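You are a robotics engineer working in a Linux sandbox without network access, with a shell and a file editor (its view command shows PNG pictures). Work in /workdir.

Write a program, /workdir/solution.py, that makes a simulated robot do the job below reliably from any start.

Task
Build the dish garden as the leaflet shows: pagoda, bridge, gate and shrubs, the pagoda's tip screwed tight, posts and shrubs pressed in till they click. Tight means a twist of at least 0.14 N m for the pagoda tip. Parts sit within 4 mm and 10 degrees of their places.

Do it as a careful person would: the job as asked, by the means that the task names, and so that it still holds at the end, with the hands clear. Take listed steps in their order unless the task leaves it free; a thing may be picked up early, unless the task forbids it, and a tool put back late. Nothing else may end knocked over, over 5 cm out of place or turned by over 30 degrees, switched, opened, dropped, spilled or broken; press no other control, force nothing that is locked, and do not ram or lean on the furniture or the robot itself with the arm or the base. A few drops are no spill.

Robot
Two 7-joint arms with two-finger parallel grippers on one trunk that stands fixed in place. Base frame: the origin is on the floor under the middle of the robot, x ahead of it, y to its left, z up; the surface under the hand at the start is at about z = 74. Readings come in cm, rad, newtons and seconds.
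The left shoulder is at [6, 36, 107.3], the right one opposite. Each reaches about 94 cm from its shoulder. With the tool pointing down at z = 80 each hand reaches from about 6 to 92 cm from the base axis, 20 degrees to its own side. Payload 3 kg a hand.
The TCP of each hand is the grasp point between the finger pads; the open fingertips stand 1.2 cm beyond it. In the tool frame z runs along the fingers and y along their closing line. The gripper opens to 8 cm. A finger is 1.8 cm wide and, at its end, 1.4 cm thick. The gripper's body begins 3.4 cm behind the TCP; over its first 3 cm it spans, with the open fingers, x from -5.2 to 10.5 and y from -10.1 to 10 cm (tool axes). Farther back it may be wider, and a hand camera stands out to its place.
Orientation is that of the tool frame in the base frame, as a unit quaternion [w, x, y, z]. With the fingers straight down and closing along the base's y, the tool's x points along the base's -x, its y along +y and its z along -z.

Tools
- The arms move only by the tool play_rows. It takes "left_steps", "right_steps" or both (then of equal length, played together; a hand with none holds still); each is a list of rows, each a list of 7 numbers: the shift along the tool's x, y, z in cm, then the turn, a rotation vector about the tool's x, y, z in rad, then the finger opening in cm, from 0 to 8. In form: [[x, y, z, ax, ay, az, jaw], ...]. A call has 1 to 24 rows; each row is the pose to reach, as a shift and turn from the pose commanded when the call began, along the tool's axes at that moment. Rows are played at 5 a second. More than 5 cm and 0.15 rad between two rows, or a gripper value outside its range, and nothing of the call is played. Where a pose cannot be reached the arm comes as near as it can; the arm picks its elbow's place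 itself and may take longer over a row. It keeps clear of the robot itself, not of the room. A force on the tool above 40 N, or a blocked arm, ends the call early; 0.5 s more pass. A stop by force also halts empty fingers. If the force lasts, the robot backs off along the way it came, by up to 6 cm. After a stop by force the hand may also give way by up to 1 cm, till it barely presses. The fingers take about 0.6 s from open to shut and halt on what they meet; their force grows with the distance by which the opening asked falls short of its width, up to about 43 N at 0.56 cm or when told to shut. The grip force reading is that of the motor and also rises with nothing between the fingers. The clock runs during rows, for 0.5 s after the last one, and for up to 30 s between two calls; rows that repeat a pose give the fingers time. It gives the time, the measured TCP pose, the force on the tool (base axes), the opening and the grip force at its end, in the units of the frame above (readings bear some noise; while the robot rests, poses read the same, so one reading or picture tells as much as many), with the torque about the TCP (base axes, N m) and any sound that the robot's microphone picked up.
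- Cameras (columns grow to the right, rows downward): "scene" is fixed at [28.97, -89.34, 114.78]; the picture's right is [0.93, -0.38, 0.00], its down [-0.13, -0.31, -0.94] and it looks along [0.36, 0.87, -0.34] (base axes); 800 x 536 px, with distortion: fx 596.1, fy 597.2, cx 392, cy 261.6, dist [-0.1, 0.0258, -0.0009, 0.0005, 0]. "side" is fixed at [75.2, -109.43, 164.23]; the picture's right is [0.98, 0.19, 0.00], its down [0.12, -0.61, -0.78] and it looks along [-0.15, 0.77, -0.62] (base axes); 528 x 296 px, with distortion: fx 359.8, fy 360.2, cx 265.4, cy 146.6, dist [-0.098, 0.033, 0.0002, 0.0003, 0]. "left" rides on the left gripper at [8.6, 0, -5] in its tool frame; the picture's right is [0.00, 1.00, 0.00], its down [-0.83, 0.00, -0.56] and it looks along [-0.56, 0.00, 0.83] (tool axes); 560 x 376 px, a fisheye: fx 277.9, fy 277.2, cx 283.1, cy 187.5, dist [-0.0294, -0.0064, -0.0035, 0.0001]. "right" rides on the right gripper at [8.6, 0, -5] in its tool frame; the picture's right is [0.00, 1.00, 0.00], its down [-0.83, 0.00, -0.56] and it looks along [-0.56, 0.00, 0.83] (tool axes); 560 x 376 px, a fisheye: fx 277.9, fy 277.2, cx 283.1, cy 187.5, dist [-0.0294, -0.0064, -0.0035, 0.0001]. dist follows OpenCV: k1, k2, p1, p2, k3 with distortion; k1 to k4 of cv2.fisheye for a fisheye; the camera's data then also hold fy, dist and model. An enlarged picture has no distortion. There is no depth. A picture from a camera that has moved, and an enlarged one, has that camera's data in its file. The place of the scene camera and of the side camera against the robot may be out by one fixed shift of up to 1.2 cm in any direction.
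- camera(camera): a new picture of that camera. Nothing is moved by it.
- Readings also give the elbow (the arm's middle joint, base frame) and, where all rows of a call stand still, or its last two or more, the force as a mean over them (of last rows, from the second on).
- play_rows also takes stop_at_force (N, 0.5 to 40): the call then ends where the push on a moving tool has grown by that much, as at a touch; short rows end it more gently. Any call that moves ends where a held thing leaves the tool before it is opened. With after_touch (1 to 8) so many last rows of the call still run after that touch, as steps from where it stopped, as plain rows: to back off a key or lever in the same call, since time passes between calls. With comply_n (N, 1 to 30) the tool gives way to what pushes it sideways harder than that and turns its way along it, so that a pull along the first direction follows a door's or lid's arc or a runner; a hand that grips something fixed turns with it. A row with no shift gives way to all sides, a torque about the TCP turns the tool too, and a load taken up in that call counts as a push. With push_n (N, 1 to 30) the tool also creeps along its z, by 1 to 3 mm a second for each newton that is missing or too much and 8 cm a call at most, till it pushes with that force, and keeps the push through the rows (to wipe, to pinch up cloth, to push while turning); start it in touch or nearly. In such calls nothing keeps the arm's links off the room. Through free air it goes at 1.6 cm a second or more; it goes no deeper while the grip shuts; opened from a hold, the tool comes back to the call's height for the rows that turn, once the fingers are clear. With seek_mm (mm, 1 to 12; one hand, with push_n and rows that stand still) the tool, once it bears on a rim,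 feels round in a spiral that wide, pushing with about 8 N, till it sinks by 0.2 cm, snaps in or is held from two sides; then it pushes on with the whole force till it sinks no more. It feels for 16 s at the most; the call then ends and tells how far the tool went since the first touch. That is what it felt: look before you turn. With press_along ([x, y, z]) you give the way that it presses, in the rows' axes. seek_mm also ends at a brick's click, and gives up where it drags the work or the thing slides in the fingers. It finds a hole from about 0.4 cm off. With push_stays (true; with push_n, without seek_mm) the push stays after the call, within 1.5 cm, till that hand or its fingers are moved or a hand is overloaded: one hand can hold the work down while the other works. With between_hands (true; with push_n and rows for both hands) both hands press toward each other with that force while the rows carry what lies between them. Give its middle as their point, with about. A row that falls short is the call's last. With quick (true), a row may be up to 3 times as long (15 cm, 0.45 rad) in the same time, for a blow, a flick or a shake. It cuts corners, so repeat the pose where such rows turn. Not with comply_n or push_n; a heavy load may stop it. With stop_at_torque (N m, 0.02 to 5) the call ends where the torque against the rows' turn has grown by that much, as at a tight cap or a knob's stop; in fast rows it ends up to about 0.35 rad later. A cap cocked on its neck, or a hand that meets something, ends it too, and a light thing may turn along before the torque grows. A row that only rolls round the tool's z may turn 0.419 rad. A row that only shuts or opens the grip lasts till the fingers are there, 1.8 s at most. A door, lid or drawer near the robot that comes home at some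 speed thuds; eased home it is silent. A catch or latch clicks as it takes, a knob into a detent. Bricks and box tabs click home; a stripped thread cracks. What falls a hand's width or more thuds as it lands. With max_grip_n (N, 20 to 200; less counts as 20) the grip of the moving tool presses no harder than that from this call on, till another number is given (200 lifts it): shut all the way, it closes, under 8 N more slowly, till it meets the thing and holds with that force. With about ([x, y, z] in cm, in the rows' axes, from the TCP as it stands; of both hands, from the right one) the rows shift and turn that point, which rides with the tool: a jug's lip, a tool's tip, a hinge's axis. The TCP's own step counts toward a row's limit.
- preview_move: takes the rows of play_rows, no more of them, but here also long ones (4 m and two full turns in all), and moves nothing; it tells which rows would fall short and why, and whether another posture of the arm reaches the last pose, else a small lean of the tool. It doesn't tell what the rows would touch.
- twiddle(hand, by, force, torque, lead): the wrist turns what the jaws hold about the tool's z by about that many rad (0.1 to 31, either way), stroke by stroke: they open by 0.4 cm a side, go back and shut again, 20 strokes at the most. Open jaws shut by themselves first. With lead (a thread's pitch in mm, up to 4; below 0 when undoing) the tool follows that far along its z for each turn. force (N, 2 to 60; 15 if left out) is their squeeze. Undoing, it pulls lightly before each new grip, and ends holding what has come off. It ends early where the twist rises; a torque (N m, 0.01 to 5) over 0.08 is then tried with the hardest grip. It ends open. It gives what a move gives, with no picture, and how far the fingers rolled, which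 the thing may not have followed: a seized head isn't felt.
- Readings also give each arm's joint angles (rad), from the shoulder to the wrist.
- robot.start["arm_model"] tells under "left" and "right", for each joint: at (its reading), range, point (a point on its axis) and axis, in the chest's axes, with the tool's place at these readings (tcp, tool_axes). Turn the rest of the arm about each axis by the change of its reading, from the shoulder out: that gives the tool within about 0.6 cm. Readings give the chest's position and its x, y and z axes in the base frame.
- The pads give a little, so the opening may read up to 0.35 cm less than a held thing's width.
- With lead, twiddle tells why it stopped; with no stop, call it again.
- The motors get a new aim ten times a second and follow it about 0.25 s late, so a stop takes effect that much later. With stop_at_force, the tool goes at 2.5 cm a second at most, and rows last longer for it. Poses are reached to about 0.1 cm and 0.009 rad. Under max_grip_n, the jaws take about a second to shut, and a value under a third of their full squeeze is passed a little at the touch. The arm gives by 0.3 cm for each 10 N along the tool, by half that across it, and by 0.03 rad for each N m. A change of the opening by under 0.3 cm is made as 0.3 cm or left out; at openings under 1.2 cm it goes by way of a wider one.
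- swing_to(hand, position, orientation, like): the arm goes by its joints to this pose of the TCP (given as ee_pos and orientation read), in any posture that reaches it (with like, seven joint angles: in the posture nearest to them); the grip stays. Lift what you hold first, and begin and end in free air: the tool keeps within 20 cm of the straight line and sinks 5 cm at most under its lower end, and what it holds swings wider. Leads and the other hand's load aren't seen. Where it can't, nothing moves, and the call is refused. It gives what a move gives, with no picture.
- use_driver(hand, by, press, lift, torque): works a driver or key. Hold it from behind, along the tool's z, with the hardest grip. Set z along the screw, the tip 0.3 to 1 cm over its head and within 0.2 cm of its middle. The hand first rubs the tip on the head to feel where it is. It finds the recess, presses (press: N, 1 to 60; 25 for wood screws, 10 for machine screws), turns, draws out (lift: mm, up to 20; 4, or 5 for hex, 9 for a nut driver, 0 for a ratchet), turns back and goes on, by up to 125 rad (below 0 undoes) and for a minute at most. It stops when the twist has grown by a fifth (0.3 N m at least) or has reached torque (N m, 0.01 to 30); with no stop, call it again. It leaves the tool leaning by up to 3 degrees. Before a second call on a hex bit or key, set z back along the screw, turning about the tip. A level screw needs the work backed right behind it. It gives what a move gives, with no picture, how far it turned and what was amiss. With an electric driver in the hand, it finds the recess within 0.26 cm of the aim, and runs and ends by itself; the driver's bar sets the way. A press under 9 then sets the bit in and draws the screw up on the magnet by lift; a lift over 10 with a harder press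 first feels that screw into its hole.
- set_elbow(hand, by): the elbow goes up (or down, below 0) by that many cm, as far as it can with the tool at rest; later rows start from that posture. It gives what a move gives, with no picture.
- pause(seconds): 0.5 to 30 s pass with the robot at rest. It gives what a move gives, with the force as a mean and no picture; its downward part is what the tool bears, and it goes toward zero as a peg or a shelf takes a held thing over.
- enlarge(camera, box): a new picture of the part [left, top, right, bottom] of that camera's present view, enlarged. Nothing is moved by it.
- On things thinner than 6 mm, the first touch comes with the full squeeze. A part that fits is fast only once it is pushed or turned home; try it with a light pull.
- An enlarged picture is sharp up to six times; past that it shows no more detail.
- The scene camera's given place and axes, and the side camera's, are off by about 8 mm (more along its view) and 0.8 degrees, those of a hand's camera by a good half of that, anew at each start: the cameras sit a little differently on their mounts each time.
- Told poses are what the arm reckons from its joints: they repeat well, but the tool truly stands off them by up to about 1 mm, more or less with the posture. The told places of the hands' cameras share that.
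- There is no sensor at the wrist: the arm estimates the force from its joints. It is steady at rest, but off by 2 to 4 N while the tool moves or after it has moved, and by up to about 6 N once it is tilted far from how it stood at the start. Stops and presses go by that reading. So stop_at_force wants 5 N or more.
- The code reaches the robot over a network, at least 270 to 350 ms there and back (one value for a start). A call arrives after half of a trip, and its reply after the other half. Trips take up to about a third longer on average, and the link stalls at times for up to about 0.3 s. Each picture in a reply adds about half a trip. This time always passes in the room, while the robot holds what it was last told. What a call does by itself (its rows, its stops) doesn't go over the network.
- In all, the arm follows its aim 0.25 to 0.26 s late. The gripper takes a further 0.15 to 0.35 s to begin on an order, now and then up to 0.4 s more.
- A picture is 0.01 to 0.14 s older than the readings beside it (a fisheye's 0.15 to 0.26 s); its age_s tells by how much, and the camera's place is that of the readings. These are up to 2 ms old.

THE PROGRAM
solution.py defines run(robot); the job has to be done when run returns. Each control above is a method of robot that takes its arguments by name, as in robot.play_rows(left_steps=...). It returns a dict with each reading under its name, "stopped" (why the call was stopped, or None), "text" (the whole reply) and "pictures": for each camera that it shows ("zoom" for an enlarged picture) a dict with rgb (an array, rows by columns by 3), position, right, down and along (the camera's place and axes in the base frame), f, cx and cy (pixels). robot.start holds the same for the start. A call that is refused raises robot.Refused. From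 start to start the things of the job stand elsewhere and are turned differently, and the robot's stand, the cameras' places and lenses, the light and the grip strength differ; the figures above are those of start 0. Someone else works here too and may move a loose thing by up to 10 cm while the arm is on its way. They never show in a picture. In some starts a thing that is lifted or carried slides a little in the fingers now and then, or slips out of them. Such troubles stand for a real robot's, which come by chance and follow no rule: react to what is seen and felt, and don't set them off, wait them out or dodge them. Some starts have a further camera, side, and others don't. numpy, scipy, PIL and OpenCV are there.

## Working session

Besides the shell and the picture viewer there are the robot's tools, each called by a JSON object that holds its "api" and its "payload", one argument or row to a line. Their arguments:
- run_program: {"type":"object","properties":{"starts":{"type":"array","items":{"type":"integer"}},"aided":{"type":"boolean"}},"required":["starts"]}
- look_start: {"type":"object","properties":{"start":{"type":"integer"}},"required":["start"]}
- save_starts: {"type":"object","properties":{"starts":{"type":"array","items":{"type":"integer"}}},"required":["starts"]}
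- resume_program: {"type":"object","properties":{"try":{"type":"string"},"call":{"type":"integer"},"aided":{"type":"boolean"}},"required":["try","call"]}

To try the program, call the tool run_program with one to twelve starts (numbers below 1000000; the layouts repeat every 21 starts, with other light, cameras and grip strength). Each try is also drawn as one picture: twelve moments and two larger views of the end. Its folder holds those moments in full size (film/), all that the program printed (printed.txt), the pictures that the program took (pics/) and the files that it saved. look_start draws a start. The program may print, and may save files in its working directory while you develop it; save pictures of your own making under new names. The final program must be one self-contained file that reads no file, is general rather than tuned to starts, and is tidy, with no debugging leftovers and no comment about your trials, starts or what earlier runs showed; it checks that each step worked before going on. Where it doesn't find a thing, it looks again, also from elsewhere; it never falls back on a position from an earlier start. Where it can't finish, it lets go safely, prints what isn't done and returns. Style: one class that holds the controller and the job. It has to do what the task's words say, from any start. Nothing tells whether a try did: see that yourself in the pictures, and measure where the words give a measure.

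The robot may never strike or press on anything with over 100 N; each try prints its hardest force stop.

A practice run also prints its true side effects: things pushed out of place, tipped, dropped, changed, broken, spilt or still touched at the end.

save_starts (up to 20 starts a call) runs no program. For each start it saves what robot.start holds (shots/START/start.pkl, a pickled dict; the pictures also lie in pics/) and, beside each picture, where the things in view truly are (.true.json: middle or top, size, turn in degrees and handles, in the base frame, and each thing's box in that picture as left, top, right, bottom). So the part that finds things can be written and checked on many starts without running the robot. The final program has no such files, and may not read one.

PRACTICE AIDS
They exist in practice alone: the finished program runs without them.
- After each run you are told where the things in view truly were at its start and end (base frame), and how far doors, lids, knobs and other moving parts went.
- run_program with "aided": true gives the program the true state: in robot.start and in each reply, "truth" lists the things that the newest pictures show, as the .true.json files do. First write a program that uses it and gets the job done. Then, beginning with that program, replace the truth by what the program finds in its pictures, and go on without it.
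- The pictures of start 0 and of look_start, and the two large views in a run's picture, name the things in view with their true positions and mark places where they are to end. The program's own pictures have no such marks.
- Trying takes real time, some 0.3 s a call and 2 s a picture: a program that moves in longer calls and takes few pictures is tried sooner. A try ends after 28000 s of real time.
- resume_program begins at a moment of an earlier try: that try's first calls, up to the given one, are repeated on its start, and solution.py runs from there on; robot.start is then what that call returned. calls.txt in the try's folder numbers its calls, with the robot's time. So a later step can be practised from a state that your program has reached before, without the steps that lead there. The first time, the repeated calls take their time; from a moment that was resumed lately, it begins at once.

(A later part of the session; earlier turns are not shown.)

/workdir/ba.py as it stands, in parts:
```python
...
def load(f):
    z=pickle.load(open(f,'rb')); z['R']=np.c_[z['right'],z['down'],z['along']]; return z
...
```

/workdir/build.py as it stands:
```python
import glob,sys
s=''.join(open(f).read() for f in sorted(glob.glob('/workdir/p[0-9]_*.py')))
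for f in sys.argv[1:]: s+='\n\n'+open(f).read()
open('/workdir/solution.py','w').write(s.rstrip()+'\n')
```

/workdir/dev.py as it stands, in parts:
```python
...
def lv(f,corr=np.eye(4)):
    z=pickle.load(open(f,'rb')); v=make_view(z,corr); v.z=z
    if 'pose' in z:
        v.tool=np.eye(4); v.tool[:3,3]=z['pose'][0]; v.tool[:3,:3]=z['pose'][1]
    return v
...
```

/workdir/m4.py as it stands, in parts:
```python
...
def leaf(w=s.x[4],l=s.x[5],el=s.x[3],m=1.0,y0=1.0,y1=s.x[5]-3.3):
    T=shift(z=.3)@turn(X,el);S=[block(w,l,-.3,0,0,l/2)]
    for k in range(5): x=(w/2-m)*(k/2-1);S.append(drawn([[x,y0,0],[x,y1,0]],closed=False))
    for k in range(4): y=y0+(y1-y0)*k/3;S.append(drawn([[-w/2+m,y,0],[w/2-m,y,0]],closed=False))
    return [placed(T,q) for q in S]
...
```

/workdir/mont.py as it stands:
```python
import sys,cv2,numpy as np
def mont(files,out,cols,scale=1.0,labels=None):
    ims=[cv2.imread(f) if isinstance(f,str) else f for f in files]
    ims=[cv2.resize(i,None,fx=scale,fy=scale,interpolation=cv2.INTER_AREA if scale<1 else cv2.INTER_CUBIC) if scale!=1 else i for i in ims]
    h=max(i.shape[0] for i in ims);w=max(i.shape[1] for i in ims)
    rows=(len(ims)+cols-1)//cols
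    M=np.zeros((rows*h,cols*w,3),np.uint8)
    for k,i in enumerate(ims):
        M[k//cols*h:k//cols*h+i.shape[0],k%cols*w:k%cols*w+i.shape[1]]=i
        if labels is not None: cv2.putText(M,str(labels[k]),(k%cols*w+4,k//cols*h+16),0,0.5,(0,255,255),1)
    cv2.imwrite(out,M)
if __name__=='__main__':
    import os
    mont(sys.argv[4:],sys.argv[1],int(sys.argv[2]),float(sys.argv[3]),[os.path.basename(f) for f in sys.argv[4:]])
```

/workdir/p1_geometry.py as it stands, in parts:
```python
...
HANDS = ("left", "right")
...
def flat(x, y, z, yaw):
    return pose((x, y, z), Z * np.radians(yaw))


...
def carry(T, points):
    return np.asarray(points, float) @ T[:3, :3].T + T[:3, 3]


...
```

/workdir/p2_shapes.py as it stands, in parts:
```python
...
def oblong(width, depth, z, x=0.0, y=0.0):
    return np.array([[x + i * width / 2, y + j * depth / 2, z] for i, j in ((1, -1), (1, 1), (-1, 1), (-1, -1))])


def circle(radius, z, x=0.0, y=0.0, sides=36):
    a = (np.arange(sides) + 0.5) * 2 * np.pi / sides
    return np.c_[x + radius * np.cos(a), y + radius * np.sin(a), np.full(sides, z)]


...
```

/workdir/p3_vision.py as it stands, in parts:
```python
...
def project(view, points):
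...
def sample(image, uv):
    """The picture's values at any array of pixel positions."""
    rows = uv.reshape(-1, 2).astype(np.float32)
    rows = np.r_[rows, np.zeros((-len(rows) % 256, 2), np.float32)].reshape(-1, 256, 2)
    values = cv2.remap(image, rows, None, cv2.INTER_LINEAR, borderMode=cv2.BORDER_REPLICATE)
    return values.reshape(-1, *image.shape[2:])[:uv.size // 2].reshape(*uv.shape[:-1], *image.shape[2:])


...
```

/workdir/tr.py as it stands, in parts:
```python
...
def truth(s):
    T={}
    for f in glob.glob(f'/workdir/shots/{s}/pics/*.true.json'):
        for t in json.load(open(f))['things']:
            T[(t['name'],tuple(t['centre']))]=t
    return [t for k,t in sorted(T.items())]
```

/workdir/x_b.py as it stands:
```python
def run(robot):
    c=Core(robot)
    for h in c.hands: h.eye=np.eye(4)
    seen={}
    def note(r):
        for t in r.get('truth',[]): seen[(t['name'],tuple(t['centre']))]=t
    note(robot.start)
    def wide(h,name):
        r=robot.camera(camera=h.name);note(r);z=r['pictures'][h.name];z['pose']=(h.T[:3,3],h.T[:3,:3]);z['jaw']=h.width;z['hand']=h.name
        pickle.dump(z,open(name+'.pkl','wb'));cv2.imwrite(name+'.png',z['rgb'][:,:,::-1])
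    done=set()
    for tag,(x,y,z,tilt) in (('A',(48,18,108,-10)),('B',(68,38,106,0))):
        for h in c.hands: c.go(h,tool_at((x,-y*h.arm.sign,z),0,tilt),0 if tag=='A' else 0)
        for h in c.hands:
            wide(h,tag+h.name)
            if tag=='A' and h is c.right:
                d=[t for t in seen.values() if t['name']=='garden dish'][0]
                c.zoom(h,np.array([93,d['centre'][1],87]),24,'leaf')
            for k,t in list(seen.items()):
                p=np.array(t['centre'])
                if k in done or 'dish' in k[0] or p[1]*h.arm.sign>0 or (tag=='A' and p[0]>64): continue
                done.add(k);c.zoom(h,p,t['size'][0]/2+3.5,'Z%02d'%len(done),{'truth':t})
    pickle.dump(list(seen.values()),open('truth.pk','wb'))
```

View /workdir/v/a.png

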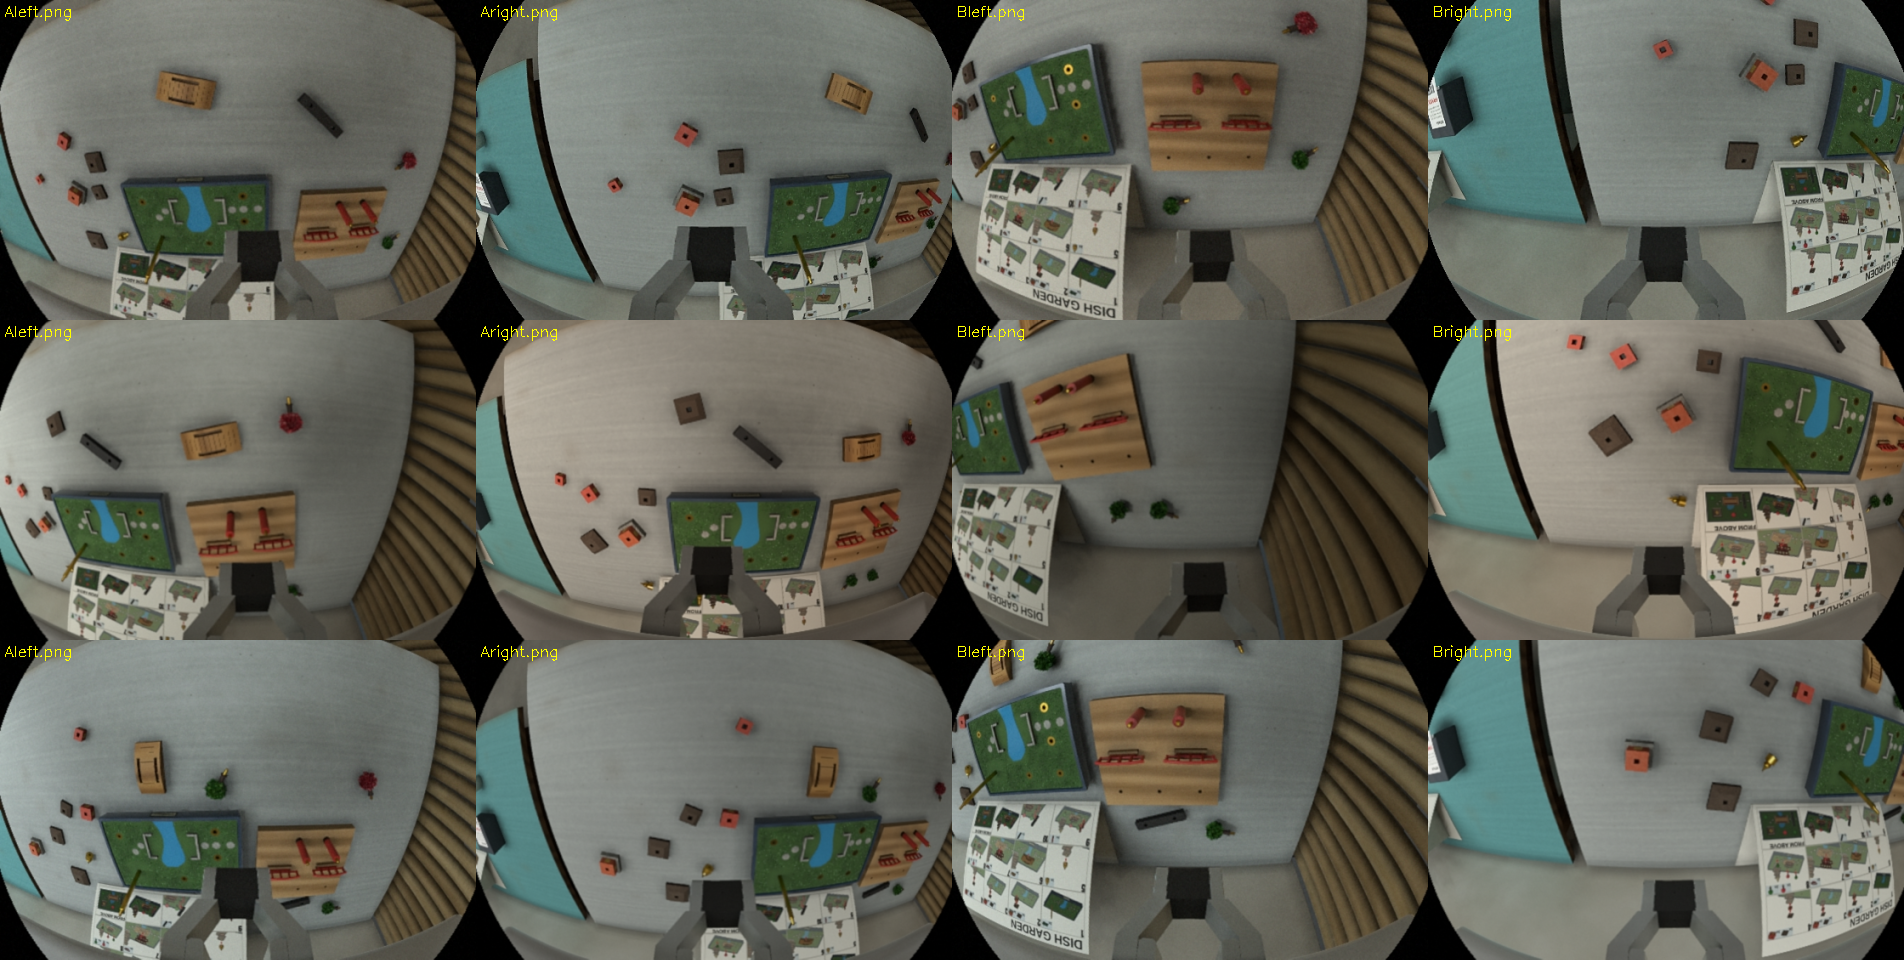

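```bash
cd /workdir && sed -i "s/(48,18,108,-10)/(56,18,108,-10)/; s/p\[0\]>64/p[0]>68/" x_b.py && python3 build.py x_const.py x_core.py x_b.py
```

```text
(no output)
```

{"api": "run_program", "payload": {
  "starts": [105,108,112,116,118,119],
  "aided": true
}}

```text
start 105: the program ran to its end; ended at 19 s after 26 calls; force stops 0; side effects: none; picture: runs/028_start105/film.png
truly, at the start (base frame, cm): garden dish middle [68.6, -2.4, 82.4], turned -91.0 degrees; pagoda plinth middle [64.4, -32.6, 75.7], turned 146.0 degrees; large roof middle [90.1, -35.2, 75.0], turned 176.0 degrees; large storey middle [75.7, -33.7, 74.9], turned -83.0 degrees; medium roof middle [45.0, -28.4, 74.9], turned -12.0 degrees; small storey middle [40.7, -6.8, 74.8], turned -167.0 degrees; small roof middle [68.9, -45.4, 74.8], turned -165.0 degrees; bridge railing middle [67.4, 39.1, 78.0], turned -97.0 degrees; bridge railing middle [66.0, 28.1, 78.0], turned -97.0 degrees; bridge deck middle [47.7, -20.8, 75.2], turned 177.0 degrees; gate lintel middle [49.7, -0.1, 74.7], turned 164.0 degrees; pagoda tip middle [72.2, -23.4, 75.1], turned 1.0 degrees; gate post middle [60.3, 38.4, 79.2], turned 83.0 degrees; gate post middle [59.5, 32.5, 79.2], turned 83.0 degrees; green shrub middle [90.1, 25.0, 75.9], turned 106.0 degrees; red shrub middle [56.6, 41.1, 76.3], turned -148.0 degrees
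truly, at the end (base frame, cm): garden dish middle [68.6, -2.4, 82.4], turned -91.0 degrees; pagoda plinth middle [64.4, -32.6, 75.7], turned 146.0 degrees; large roof middle [90.1, -35.2, 75.0], turned 176.0 degrees; large storey middle [75.7, -33.7, 74.9], turned -83.0 degrees; medium roof middle [45.0, -28.4, 74.9], turned -12.0 degrees; small storey middle [40.7, -6.8, 74.8], turned -167.0 degrees; small roof middle [68.9, -45.4, 74.8], turned -165.0 degrees; bridge railing middle [67.4, 39.1, 78.0], turned -97.0 degrees; bridge railing middle [66.0, 28.1, 78.0], turned -97.0 degrees; bridge deck middle [47.7, -20.8, 75.2], turned 177.0 degrees; gate lintel middle [49.7, -0.1, 74.7], turned 164.0 degrees; pagoda tip middle [72.2, -23.4, 75.1], turned 1.0 degrees; gate post middle [60.3, 38.4, 79.2], turned 83.0 degrees; gate post middle [59.5, 32.5, 79.2], turned 83.0 degrees; green shrub middle [90.1, 25.0, 75.9], turned 106.0 degrees; red shrub middle [56.6, 41.1, 76.3], turned -148.0 degrees

start 108: the program ran to its end; ended at 21 s after 26 calls; force stops 0; side effects: none; picture: runs/028_start108/film.png
truly, at the start (base frame, cm): garden dish middle [60.0, 1.0, 82.4], turned 178.0 degrees; pagoda plinth middle [91.5, -28.4, 75.7], turned -115.0 degrees; large roof middle [82.7, -40.3, 75.0], turned -90.0 degrees; large storey middle [64.4, -14.4, 74.9], turned 123.0 degrees; medium roof middle [73.6, -25.5, 74.9], turned -20.0 degrees; small storey middle [65.7, -26.9, 74.8], turned -104.0 degrees; small roof middle [52.0, -19.4, 74.8], turned -61.0 degrees; bridge railing middle [76.4, 41.1, 78.0], turned -68.0 degrees; bridge railing middle [80.4, 30.9, 78.0], turned -68.0 degrees; bridge deck middle [53.9, -31.0, 75.2],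 turned 88.0 degrees; gate lintel middle [51.4, 24.6, 74.7], turned -126.0 degrees; pagoda tip middle [73.7, -13.7, 75.1], turned -178.0 degrees; gate post middle [70.4, 37.2, 79.2], turned 112.0 degrees; gate post middle [72.6, 31.6, 79.2], turned 112.0 degrees; green shrub middle [53.1, 37.4, 75.9], turned -67.0 degrees; red shrub middle [71.8, 24.3, 76.3], turned -81.0 degrees
truly, at the end (base frame, cm): garden dish middle [60.0, 1.0, 82.4], turned 178.0 degrees; pagoda plinth middle [91.5, -28.4, 75.7], turned -115.0 degrees; large roof middle [82.7, -40.3, 75.0], turned -90.0 degrees; large storey middle [64.4, -14.4, 74.9], turned 123.0 degrees; medium roof middle [73.6, -25.5, 74.9], turned -20.0 degrees; small storey middle [65.7, -26.9, 74.8], turned -104.0 degrees; small roof middle [52.0, -19.4, 74.8], turned -61.0 degrees; bridge railing middle [76.4, 41.1, 78.0], turned -68.0 degrees; bridge railing middle [80.4, 30.9, 78.0], turned -68.0 degrees; bridge deck middle [53.9, -31.0, 75.2], turned 88.0 degrees; gate lintel middle [51.4, 24.6, 74.7], turned -126.0 degrees; pagoda tip middle [73.7, -13.7, 75.1], turned -178.0 degrees; gate post middle [70.4, 37.2, 79.2], turned 112.0 degrees; gate post middle [72.6, 31.6, 79.2], turned 112.0 degrees; green shrub middle [53.1, 37.4, 75.9], turned -67.0 degrees; red shrub middle [71.8, 24.3, 76.3], turned -81.0 degrees

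start 112: the program ran to its end; ended at 22 s after 26 calls; force stops 0; side effects: none; picture: runs/028_start112/film.png
truly, at the start (base frame, cm): garden dish middle [73.2, 4.5, 82.4], turned -91.0 degrees; pagoda plinth middle [49.4, -13.6, 75.7], turned -172.0 degrees; large roof middle [50.5, -31.1, 75.0], turned 62.0 degrees; large storey middle [63.6, -29.7, 74.9], turned -72.0 degrees; medium roof middle [71.5, -17.0, 74.9], turned -129.0 degrees; small storey middle [81.3, -13.7, 74.8], turned -176.0 degrees; small roof middle [57.7, -40.4, 74.8], turned 35.0 degrees; bridge railing middle [74.5, 38.0, 78.0], turned -90.0 degrees; bridge railing middle [74.5, 27.0, 78.0], turned -90.0 degrees; bridge deck middle [51.8, -3.3, 75.2], turned -66.0 degrees; gate lintel middle [55.6, 17.5, 74.7], turned 84.0 degrees; pagoda tip middle [55.4, 7.4, 75.1], turned 175.0 degrees; gate post middle [67.5, 36.5, 79.2], turned 90.0 degrees; gate post middle [67.5, 30.5, 79.2], turned 90.0 degrees; green shrub middle [76.0, 51.0, 75.9], turned 76.0 degrees; red shrub middle [86.7, 39.2, 76.3], turned 91.0 degrees
truly, at the end (base frame, cm): garden dish middle [73.2, 4.5, 82.4], turned -91.0 degrees; pagoda plinth middle [49.4, -13.6, 75.7], turned -172.0 degrees; large roof middle [50.5, -31.1, 75.0], turned 62.0 degrees; large storey middle [63.6, -29.7, 74.9], turned -72.0 degrees; medium roof middle [71.5, -17.0, 74.9], turned -129.0 degrees; small storey middle [81.3, -13.7, 74.8], turned -176.0 degrees; small roof middle [57.7, -40.4, 74.8], turned 35.0 degrees; bridge railing middle [74.5, 38.0, 78.0], turned -90.0 degrees; bridge railing middle [74.5, 27.0, 78.0], turned -90.0 degrees; bridge deck middle [51.8, -3.3, 75.2], turned -66.0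 degrees; gate lintel middle [55.6, 17.5, 74.7], turned 84.0 degrees; pagoda tip middle [55.4, 7.4, 75.1], turned 175.0 degrees; gate post middle [67.5, 36.5, 79.2], turned 90.0 degrees; gate post middle [67.5, 30.5, 79.2], turned 90.0 degrees; green shrub middle [76.0, 51.0, 75.9], turned 76.0 degrees; red shrub middle [86.7, 39.2, 76.3], turned 91.0 degrees

start 116: the program ran to its end; ended at 18 s after 26 calls; force stops 0; side effects: none; picture: runs/028_start116/film.png
truly, at the start (base frame, cm): garden dish middle [76.4, -1.1, 82.4], turned 98.0 degrees; pagoda plinth middle [55.0, -43.3, 75.7], turned -153.0 degrees; large roof middle [83.6, -23.9, 75.0], turned -177.0 degrees; large storey middle [80.1, -33.1, 74.9], turned -90.0 degrees; medium roof middle [71.7, -22.4, 74.9], turned -129.0 degrees; small storey middle [64.8, -21.8, 74.8], turned 8.0 degrees; small roof middle [90.2, -34.8, 74.8], turned 37.0 degrees; bridge railing middle [87.8, 33.6, 78.0], turned -91.0 degrees; bridge railing middle [87.7, 22.6, 78.0], turned -91.0 degrees; bridge deck middle [51.7, -22.9, 75.2], turned -130.0 degrees; gate lintel middle [50.1, -10.8, 74.7], turned -42.0 degrees; pagoda tip middle [59.7, -5.0, 75.1], turned -139.0 degrees; gate post middle [80.8, 32.2, 79.2], turned 89.0 degrees; gate post middle [80.7, 26.2, 79.2], turned 89.0 degrees; green shrub middle [83.4, 39.5, 76.3], turned 170.0 degrees; red shrub middle [70.0, 33.7, 75.9], turned 169.0 degrees
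truly, at the end (base frame, cm): garden dish middle [76.4, -1.1, 82.4], turned 98.0 degrees; pagoda plinth middle [55.0, -43.3, 75.7], turned -153.0 degrees; large roof middle [83.6, -23.9, 75.0], turned -177.0 degrees; large storey middle [80.1, -33.1, 74.9], turned -90.0 degrees; medium roof middle [71.7, -22.4, 74.9], turned -129.0 degrees; small storey middle [64.8, -21.8, 74.8], turned 8.0 degrees; small roof middle [90.2, -34.8, 74.8], turned 37.0 degrees; bridge railing middle [87.8, 33.6, 78.0], turned -91.0 degrees; bridge railing middle [87.7, 22.6, 78.0], turned -91.0 degrees; bridge deck middle [51.7, -22.9, 75.2], turned -130.0 degrees; gate lintel middle [50.1, -10.8, 74.7], turned -42.0 degrees; pagoda tip middle [59.7, -5.0, 75.1], turned -139.0 degrees; gate post middle [80.8, 32.2, 79.2], turned 89.0 degrees; gate post middle [80.7, 26.2, 79.2], turned 89.0 degrees; green shrub middle [83.4, 39.5, 76.3], turned 170.0 degrees; red shrub middle [70.0, 33.7, 75.9], turned 169.0 degrees

start 118: the program ran to its end; ended at 19 s after 26 calls; force stops 0; side effects: none; picture: runs/028_start118/film.png
truly, at the start (base frame, cm): garden dish middle [65.7, -5.7, 82.4], turned -91.0 degrees; pagoda plinth middle [82.1, -33.1, 75.7], turned -20.0 degrees; large roof middle [75.5, -51.9, 75.0], turned -88.0 degrees; large storey middle [69.7, -26.8, 74.9], turned 21.0 degrees; medium roof middle [54.4, -34.7, 74.9], turned 26.0 degrees; small storey middle [64.5, -25.3, 74.8], turned -180.0 degrees; small roof middle [70.7, -35.7, 74.8], turned -81.0 degrees; bridge railing middle [73.9, 42.7, 78.0], turned -91.0 degrees; bridge railing middle [73.7, 31.7, 78.0], turned -91.0 degrees; bridge deck middle [48.1, -15.8, 75.2], turned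 -132.0 degrees; gate lintel middle [49.9, 20.6, 74.7], turned -55.0 degrees; pagoda tip middle [87.4, -23.1, 75.1], turned 174.0 degrees; gate post middle [66.8, 41.3, 79.2], turned 89.0 degrees; gate post middle [66.7, 35.3, 79.2], turned 89.0 degrees; green shrub middle [62.3, 47.3, 76.1], turned -76.0 degrees; red shrub middle [88.9, 33.7, 75.9], turned -1.0 degrees
truly, at the end (base frame, cm): garden dish middle [65.7, -5.7, 82.4], turned -91.0 degrees; pagoda plinth middle [82.1, -33.1, 75.7], turned -20.0 degrees; large roof middle [75.5, -51.9, 75.0], turned -88.0 degrees; large storey middle [69.7, -26.8, 74.9], turned 21.0 degrees; medium roof middle [54.4, -34.7, 74.9], turned 26.0 degrees; small storey middle [64.5, -25.3, 74.8], turned -180.0 degrees; small roof middle [70.7, -35.7, 74.8], turned -81.0 degrees; bridge railing middle [73.9, 42.7, 78.0], turned -91.0 degrees; bridge railing middle [73.7, 31.7, 78.0], turned -91.0 degrees; bridge deck middle [48.1, -15.8, 75.2], turned -132.0 degrees; gate lintel middle [49.9, 20.6, 74.7], turned -55.0 degrees; pagoda tip middle [87.4, -23.1, 75.1], turned 174.0 degrees; gate post middle [66.8, 41.3, 79.2], turned 89.0 degrees; gate post middle [66.7, 35.3, 79.2], turned 89.0 degrees; green shrub middle [62.3, 47.3, 76.1], turned -76.0 degrees; red shrub middle [88.9, 33.7, 75.9], turned -1.0 degrees

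start 119: the program ran to its end; ended at 19 s after 26 calls; force stops 0; side effects: none; picture: runs/028_start119/film.png
truly, at the start (base frame, cm): garden dish middle [72.5, -9.1, 82.4], turned -92.0 degrees; pagoda plinth middle [76.4, -37.5, 75.7], turned 4.0 degrees; large roof middle [84.2, -39.4, 75.0], turned -20.0 degrees; large storey middle [56.1, -42.2, 74.9], turned -129.0 degrees; medium roof middle [49.0, -31.2, 74.9], turned -161.0 degrees; small storey middle [59.4, -30.8, 74.8], turned 177.0 degrees; small roof middle [68.4, -54.8, 74.8], turned 131.0 degrees; bridge railing middle [74.5, 28.0, 78.0], turned -90.0 degrees; bridge railing middle [74.5, 17.0, 78.0], turned -90.0 degrees; bridge deck middle [44.9, -13.2, 75.2], turned -167.0 degrees; gate lintel middle [49.0, 27.5, 74.7], turned 173.0 degrees; pagoda tip middle [53.7, -22.1, 75.1], turned -176.0 degrees; gate post middle [67.5, 26.5, 79.2], turned 90.0 degrees; gate post middle [67.5, 20.5, 79.2], turned 90.0 degrees; green shrub middle [85.8, 32.7, 76.3], turned 98.0 degrees; red shrub middle [64.7, 40.0, 75.9], turned -122.0 degrees
truly, at the end (base frame, cm): garden dish middle [72.5, -9.1, 82.4], turned -92.0 degrees; pagoda plinth middle [76.4, -37.5, 75.7], turned 4.0 degrees; large roof middle [84.2, -39.4, 75.0], turned -20.0 degrees; large storey middle [56.1, -42.2, 74.9], turned -129.0 degrees; medium roof middle [49.0, -31.2, 74.9], turned -161.0 degrees; small storey middle [59.4, -30.8, 74.8], turned 177.0 degrees; small roof middle [68.4, -54.8, 74.8], turned 131.0 degrees; bridge railing middle [74.5, 28.0, 78.0], turned -90.0 degrees; bridge railing middle [74.5, 17.0, 78.0], turned -90.0 degrees; bridge deck middle [44.9, -13.2, 75.2],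 turned -167.0 degrees; gate lintel middle [49.0, 27.5, 74.7], turned 173.0 degrees; pagoda tip middle [53.7, -22.1, 75.1], turned -176.0 degrees; gate post middle [67.5, 26.5, 79.2], turned 90.0 degrees; gate post middle [67.5, 20.5, 79.2], turned 90.0 degrees; green shrub middle [85.8, 32.7, 76.3], turned 98.0 degrees; red shrub middle [64.7, 40.0, 75.9], turned -122.0 degrees
```

```bash
cd /workdir && python3 - <<'E'
from dev import *
mont([cv2.rotate(cv2.imread(f),cv2.ROTATE_180) for f in sorted(glob.glob('runs/02[78]_*/leaf.png'))],'v/a.png',3,0.9)
E
```

```text
(no output)
```

View /workdir/v/a.png

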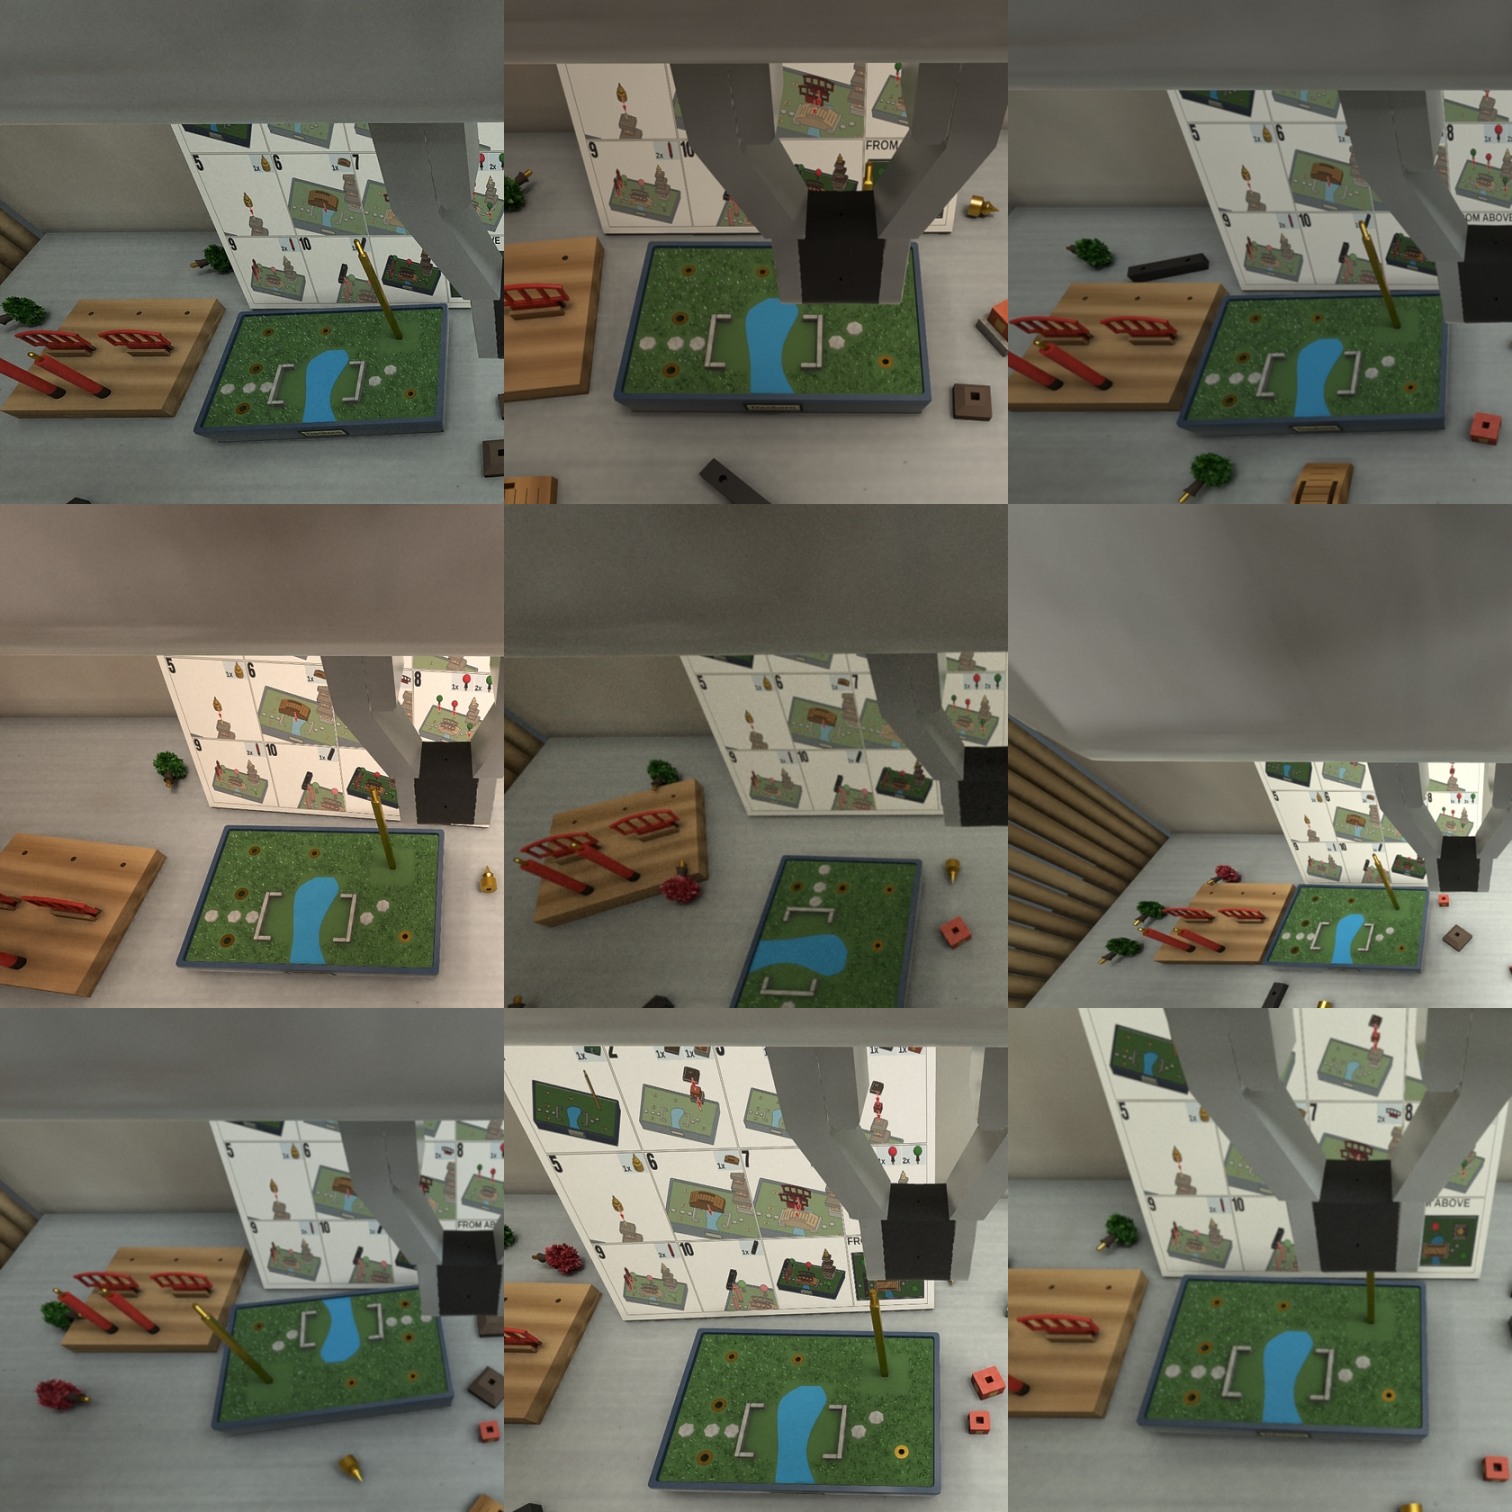

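```bash
cd /workdir && cat > t3.py <<'E'
from dev import *
import matplotlib; matplotlib.use('Agg'); import matplotlib.pyplot as plt
E
python3 -c "import matplotlib" 2>&1; cat > t3.py <<'E'
from dev import *
from collections import defaultdict
D=defaultdict(list)
def hull(v,P):
    m=np.zeros(v.rgb.shape[:2],np.uint8);cv2.fillConvexPoly(m,cv2.convexHull(project(v,P).astype(np.int32)),1);return m>0
for R in sorted(glob.glob('runs/02[78]_*')):
    tr=pickle.load(open(R+'/truth.pk','rb'));d=[t for t in tr if 'dish' in t['name']][0];dish=flat(*d['centre'][:2],74,d['yaw'])
    white={}
    for h in HANDS:
        v=lv(f'{R}/A{h}.pkl');s=1 if h=='left' else -1
        px=sample(v.smooth,project(v,np.array([(x,s*y,74) for x in range(46,60,2) for y in range(0,50,3)])));white[h]=np.median(px,0)
        f=np.log((v.smooth+4)/(white[h]+4));F=np.dstack([f[...,0]-f[...,1],f[...,2]-f[...,1],f.mean(2)])
        for n,P in (('lawn',oblong(4,4,3.3,3,6)),('pond',oblong(1.5,3,3.3,-1,-3)),('rim',oblong(20,.3,3.5,0,-9.6))): D[n].append(F[hull(v,carry(dish,P))])
        r=[t for t in tr if 'railing' in t['name']];rack=flat(*(np.array(r[0]['centre'])+r[1]['centre'])[:2]/2,76,r[0]['yaw'])
        D['rack'].append(F[hull(v,carry(rack,oblong(4,3,0,7,-5)))])
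        v=lv(f'{R}/B{h}.pkl');px=sample(v.smooth,project(v,np.array([(x,s*y,74) for x in range(60,98,2) for y in range(40,54,2)])));f=np.log((px+4)/(white[h]+4));D['tableB'].append(np.c_[f[:,0]-f[:,1],f[:,2]-f[:,1],f.mean(1)])
    print(R[-3:],white['left'].round(),white['right'].round(),end=' ')
    for z in sorted(glob.glob(R+'/Z*.pkl')):
        v=lv(z);t=v.z['truth'];w=white[v.z['hand']]
        f=np.log((v.smooth+4)/(w+4));F=np.dstack([f[...,0]-f[...,1],f[...,2]-f[...,1],f.mean(2)])
        c=np.array(t['centre']);n=t['name'];rad=.45
        if 'shrub' in n: c=c+flat(0,0,0,t['yaw']-90)[:3,0]*1.2;rad=1
        if 'plinth' in n: c=c+Z*1.2
        if 'roof' in n or 'deck' in n: rad=1.2
        lv_=np.percentile(F[...,2],70);F[...,2]-=lv_
        D[n].append(F[hull(v,c+np.r_[circle(rad,0),circle(.3,rad),circle(.3,-rad)])]);D['level'].append(np.array([[0,0,lv_]]))
        if 'roof' in n: D['around'].append(F[hull(v,c+circle(t['size'][0]*.7+2,-1))&~hull(v,c+np.r_[circle(t['size'][0]*.75+.3,-1),circle(t['size'][0]*.75,1)])])
print()
for k,v in D.items():
    v=np.concatenate(v);print(k.ljust(16),*[np.percentile(v[:,i],[5,25,50,75,95]).round(2) for i in range(3)])
E
python3 t3.py
```

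```text
Traceback (most recent call last):
  File "<string>", line 1, in <module>
    import matplotlib
ModuleNotFoundError: No module named 'matplotlib'
100 [101. 101.  94.] [118. 123. 118.] 101 [103.  97.  89.] [141. 135. 123.] 102 [106. 109. 103.] [123. 126. 122.] 105 [137. 132. 121.] [161. 145. 131.] 108 [94. 96. 83.] [129. 123. 108.] 112 [109. 101.  89.] [184. 181. 170.] 116 [115. 116. 108.] [128. 128. 124.] 118 [116. 113. 104.] [170. 163. 152.] 119 [104. 105. 100.] [124. 127. 119.] 
lawn             [-0.37 -0.34 -0.32 -0.31 -0.27] [-0.56 -0.52 -0.5  -0.48 -0.23] [-0.99 -0.89 -0.79 -0.64 -0.53]
pond             [-0.86 -0.83 -0.8  -0.72 -0.65] [0.27 0.29 0.29 0.31 0.32] [-0.53 -0.41 -0.32 -0.12 -0.01]
rim              [-0.38 -0.24 -0.17 -0.11 -0.04] [-0.26  0.02  0.1   0.16  0.22] [-1.05 -0.87 -0.62 -0.46 -0.21]
rack             [0.19 0.23 0.25 0.26 0.28] [-0.39 -0.36 -0.34 -0.32 -0.3 ] [-0.66 -0.42 -0.26 -0.13  0.02]
tableB           [-0.07 -0.03 -0.01  0.    0.26] [-0.34 -0.    0.    0.01  0.02] [-0.51 -0.1   0.08  0.14  0.25]
bridge deck      [0.21 0.23 0.25 0.28 0.33] [-0.51 -0.4  -0.37 -0.35 -0.32] [-1.06 -0.43 -0.29 -0.23 -0.18]
level            [0. 0. 0. 0. 0.] [0. 0. 0. 0. 0.] [-0.15 -0.03  0.08  0.16  0.29]
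gate lintel      [-0.03  0.01  0.02  0.04  0.05] [-0.03 -0.    0.02  0.03  0.04] [-1.12 -1.   -0.94 -0.71 -0.59]
red shrub        [0.69 1.06 1.24 1.44 1.76] [0.01 0.09 0.14 0.18 0.25] [-2.01 -1.43 -1.14 -0.91 -0.54]
large storey     [0.58 0.7  0.75 0.89 1.14] [-0.26 -0.17 -0.15 -0.13 -0.07] [-2.21 -1.64 -0.46 -0.4  -0.36]
medium roof      [0.09 0.13 0.16 0.18 0.2 ] [-0.17 -0.15 -0.14 -0.13 -0.06] [-2.36 -0.84 -0.78 -0.74 -0.7 ]
around           [-0.05 -0.04 -0.02 -0.    0.01] [-0.01 -0.    0.    0.01  0.02] [-0.15 -0.08 -0.04 -0.01  0.02]
bridge railing   [0.22 0.49 0.92 1.06 1.18] [-0.51 -0.38 -0.3  -0.19 -0.01] [-1.3  -1.01 -0.76 -0.42 -0.12]
gate post        [0.26 0.8  0.93 1.08 1.17] [-0.46 -0.34 -0.27 -0.19 -0.1 ] [-1.36 -0.98 -0.81 -0.64 -0.24]
green shrub      [-0.91 -0.76 -0.66 -0.58 -0.43] [-1.46 -1.26 -1.12 -0.97 -0.76] [-2.29 -1.86 -1.57 -1.3  -0.9 ]
pagoda plinth    [0.17 0.56 0.62 0.66 1.07] [-0.49 -0.32 -0.29 -0.26 -0.12] [-2.41 -1.48 -0.4  -0.35 -0.32]
large roof       [0.1  0.13 0.15 0.17 0.18] [-0.16 -0.14 -0.13 -0.12 -0.09] [-2.16 -0.81 -0.76 -0.72 -0.65]
small storey     [0.08 0.63 0.72 0.78 1.09] [-0.25 -0.17 -0.14 -0.12  0.  ] [-2.15 -1.41 -0.44 -0.39 -0.35]
small roof       [0.09 0.14 0.16 0.18 0.2 ] [-0.17 -0.15 -0.14 -0.13 -0.07] [-2.33 -0.96 -0.81 -0.76 -0.72]
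pagoda tip       [-0.02  0.19  0.27  0.34  0.41] [-1.89 -1.39 -1.1  -0.72 -0.01] [-1.37 -1.08 -0.86 -0.55 -0.01]
```

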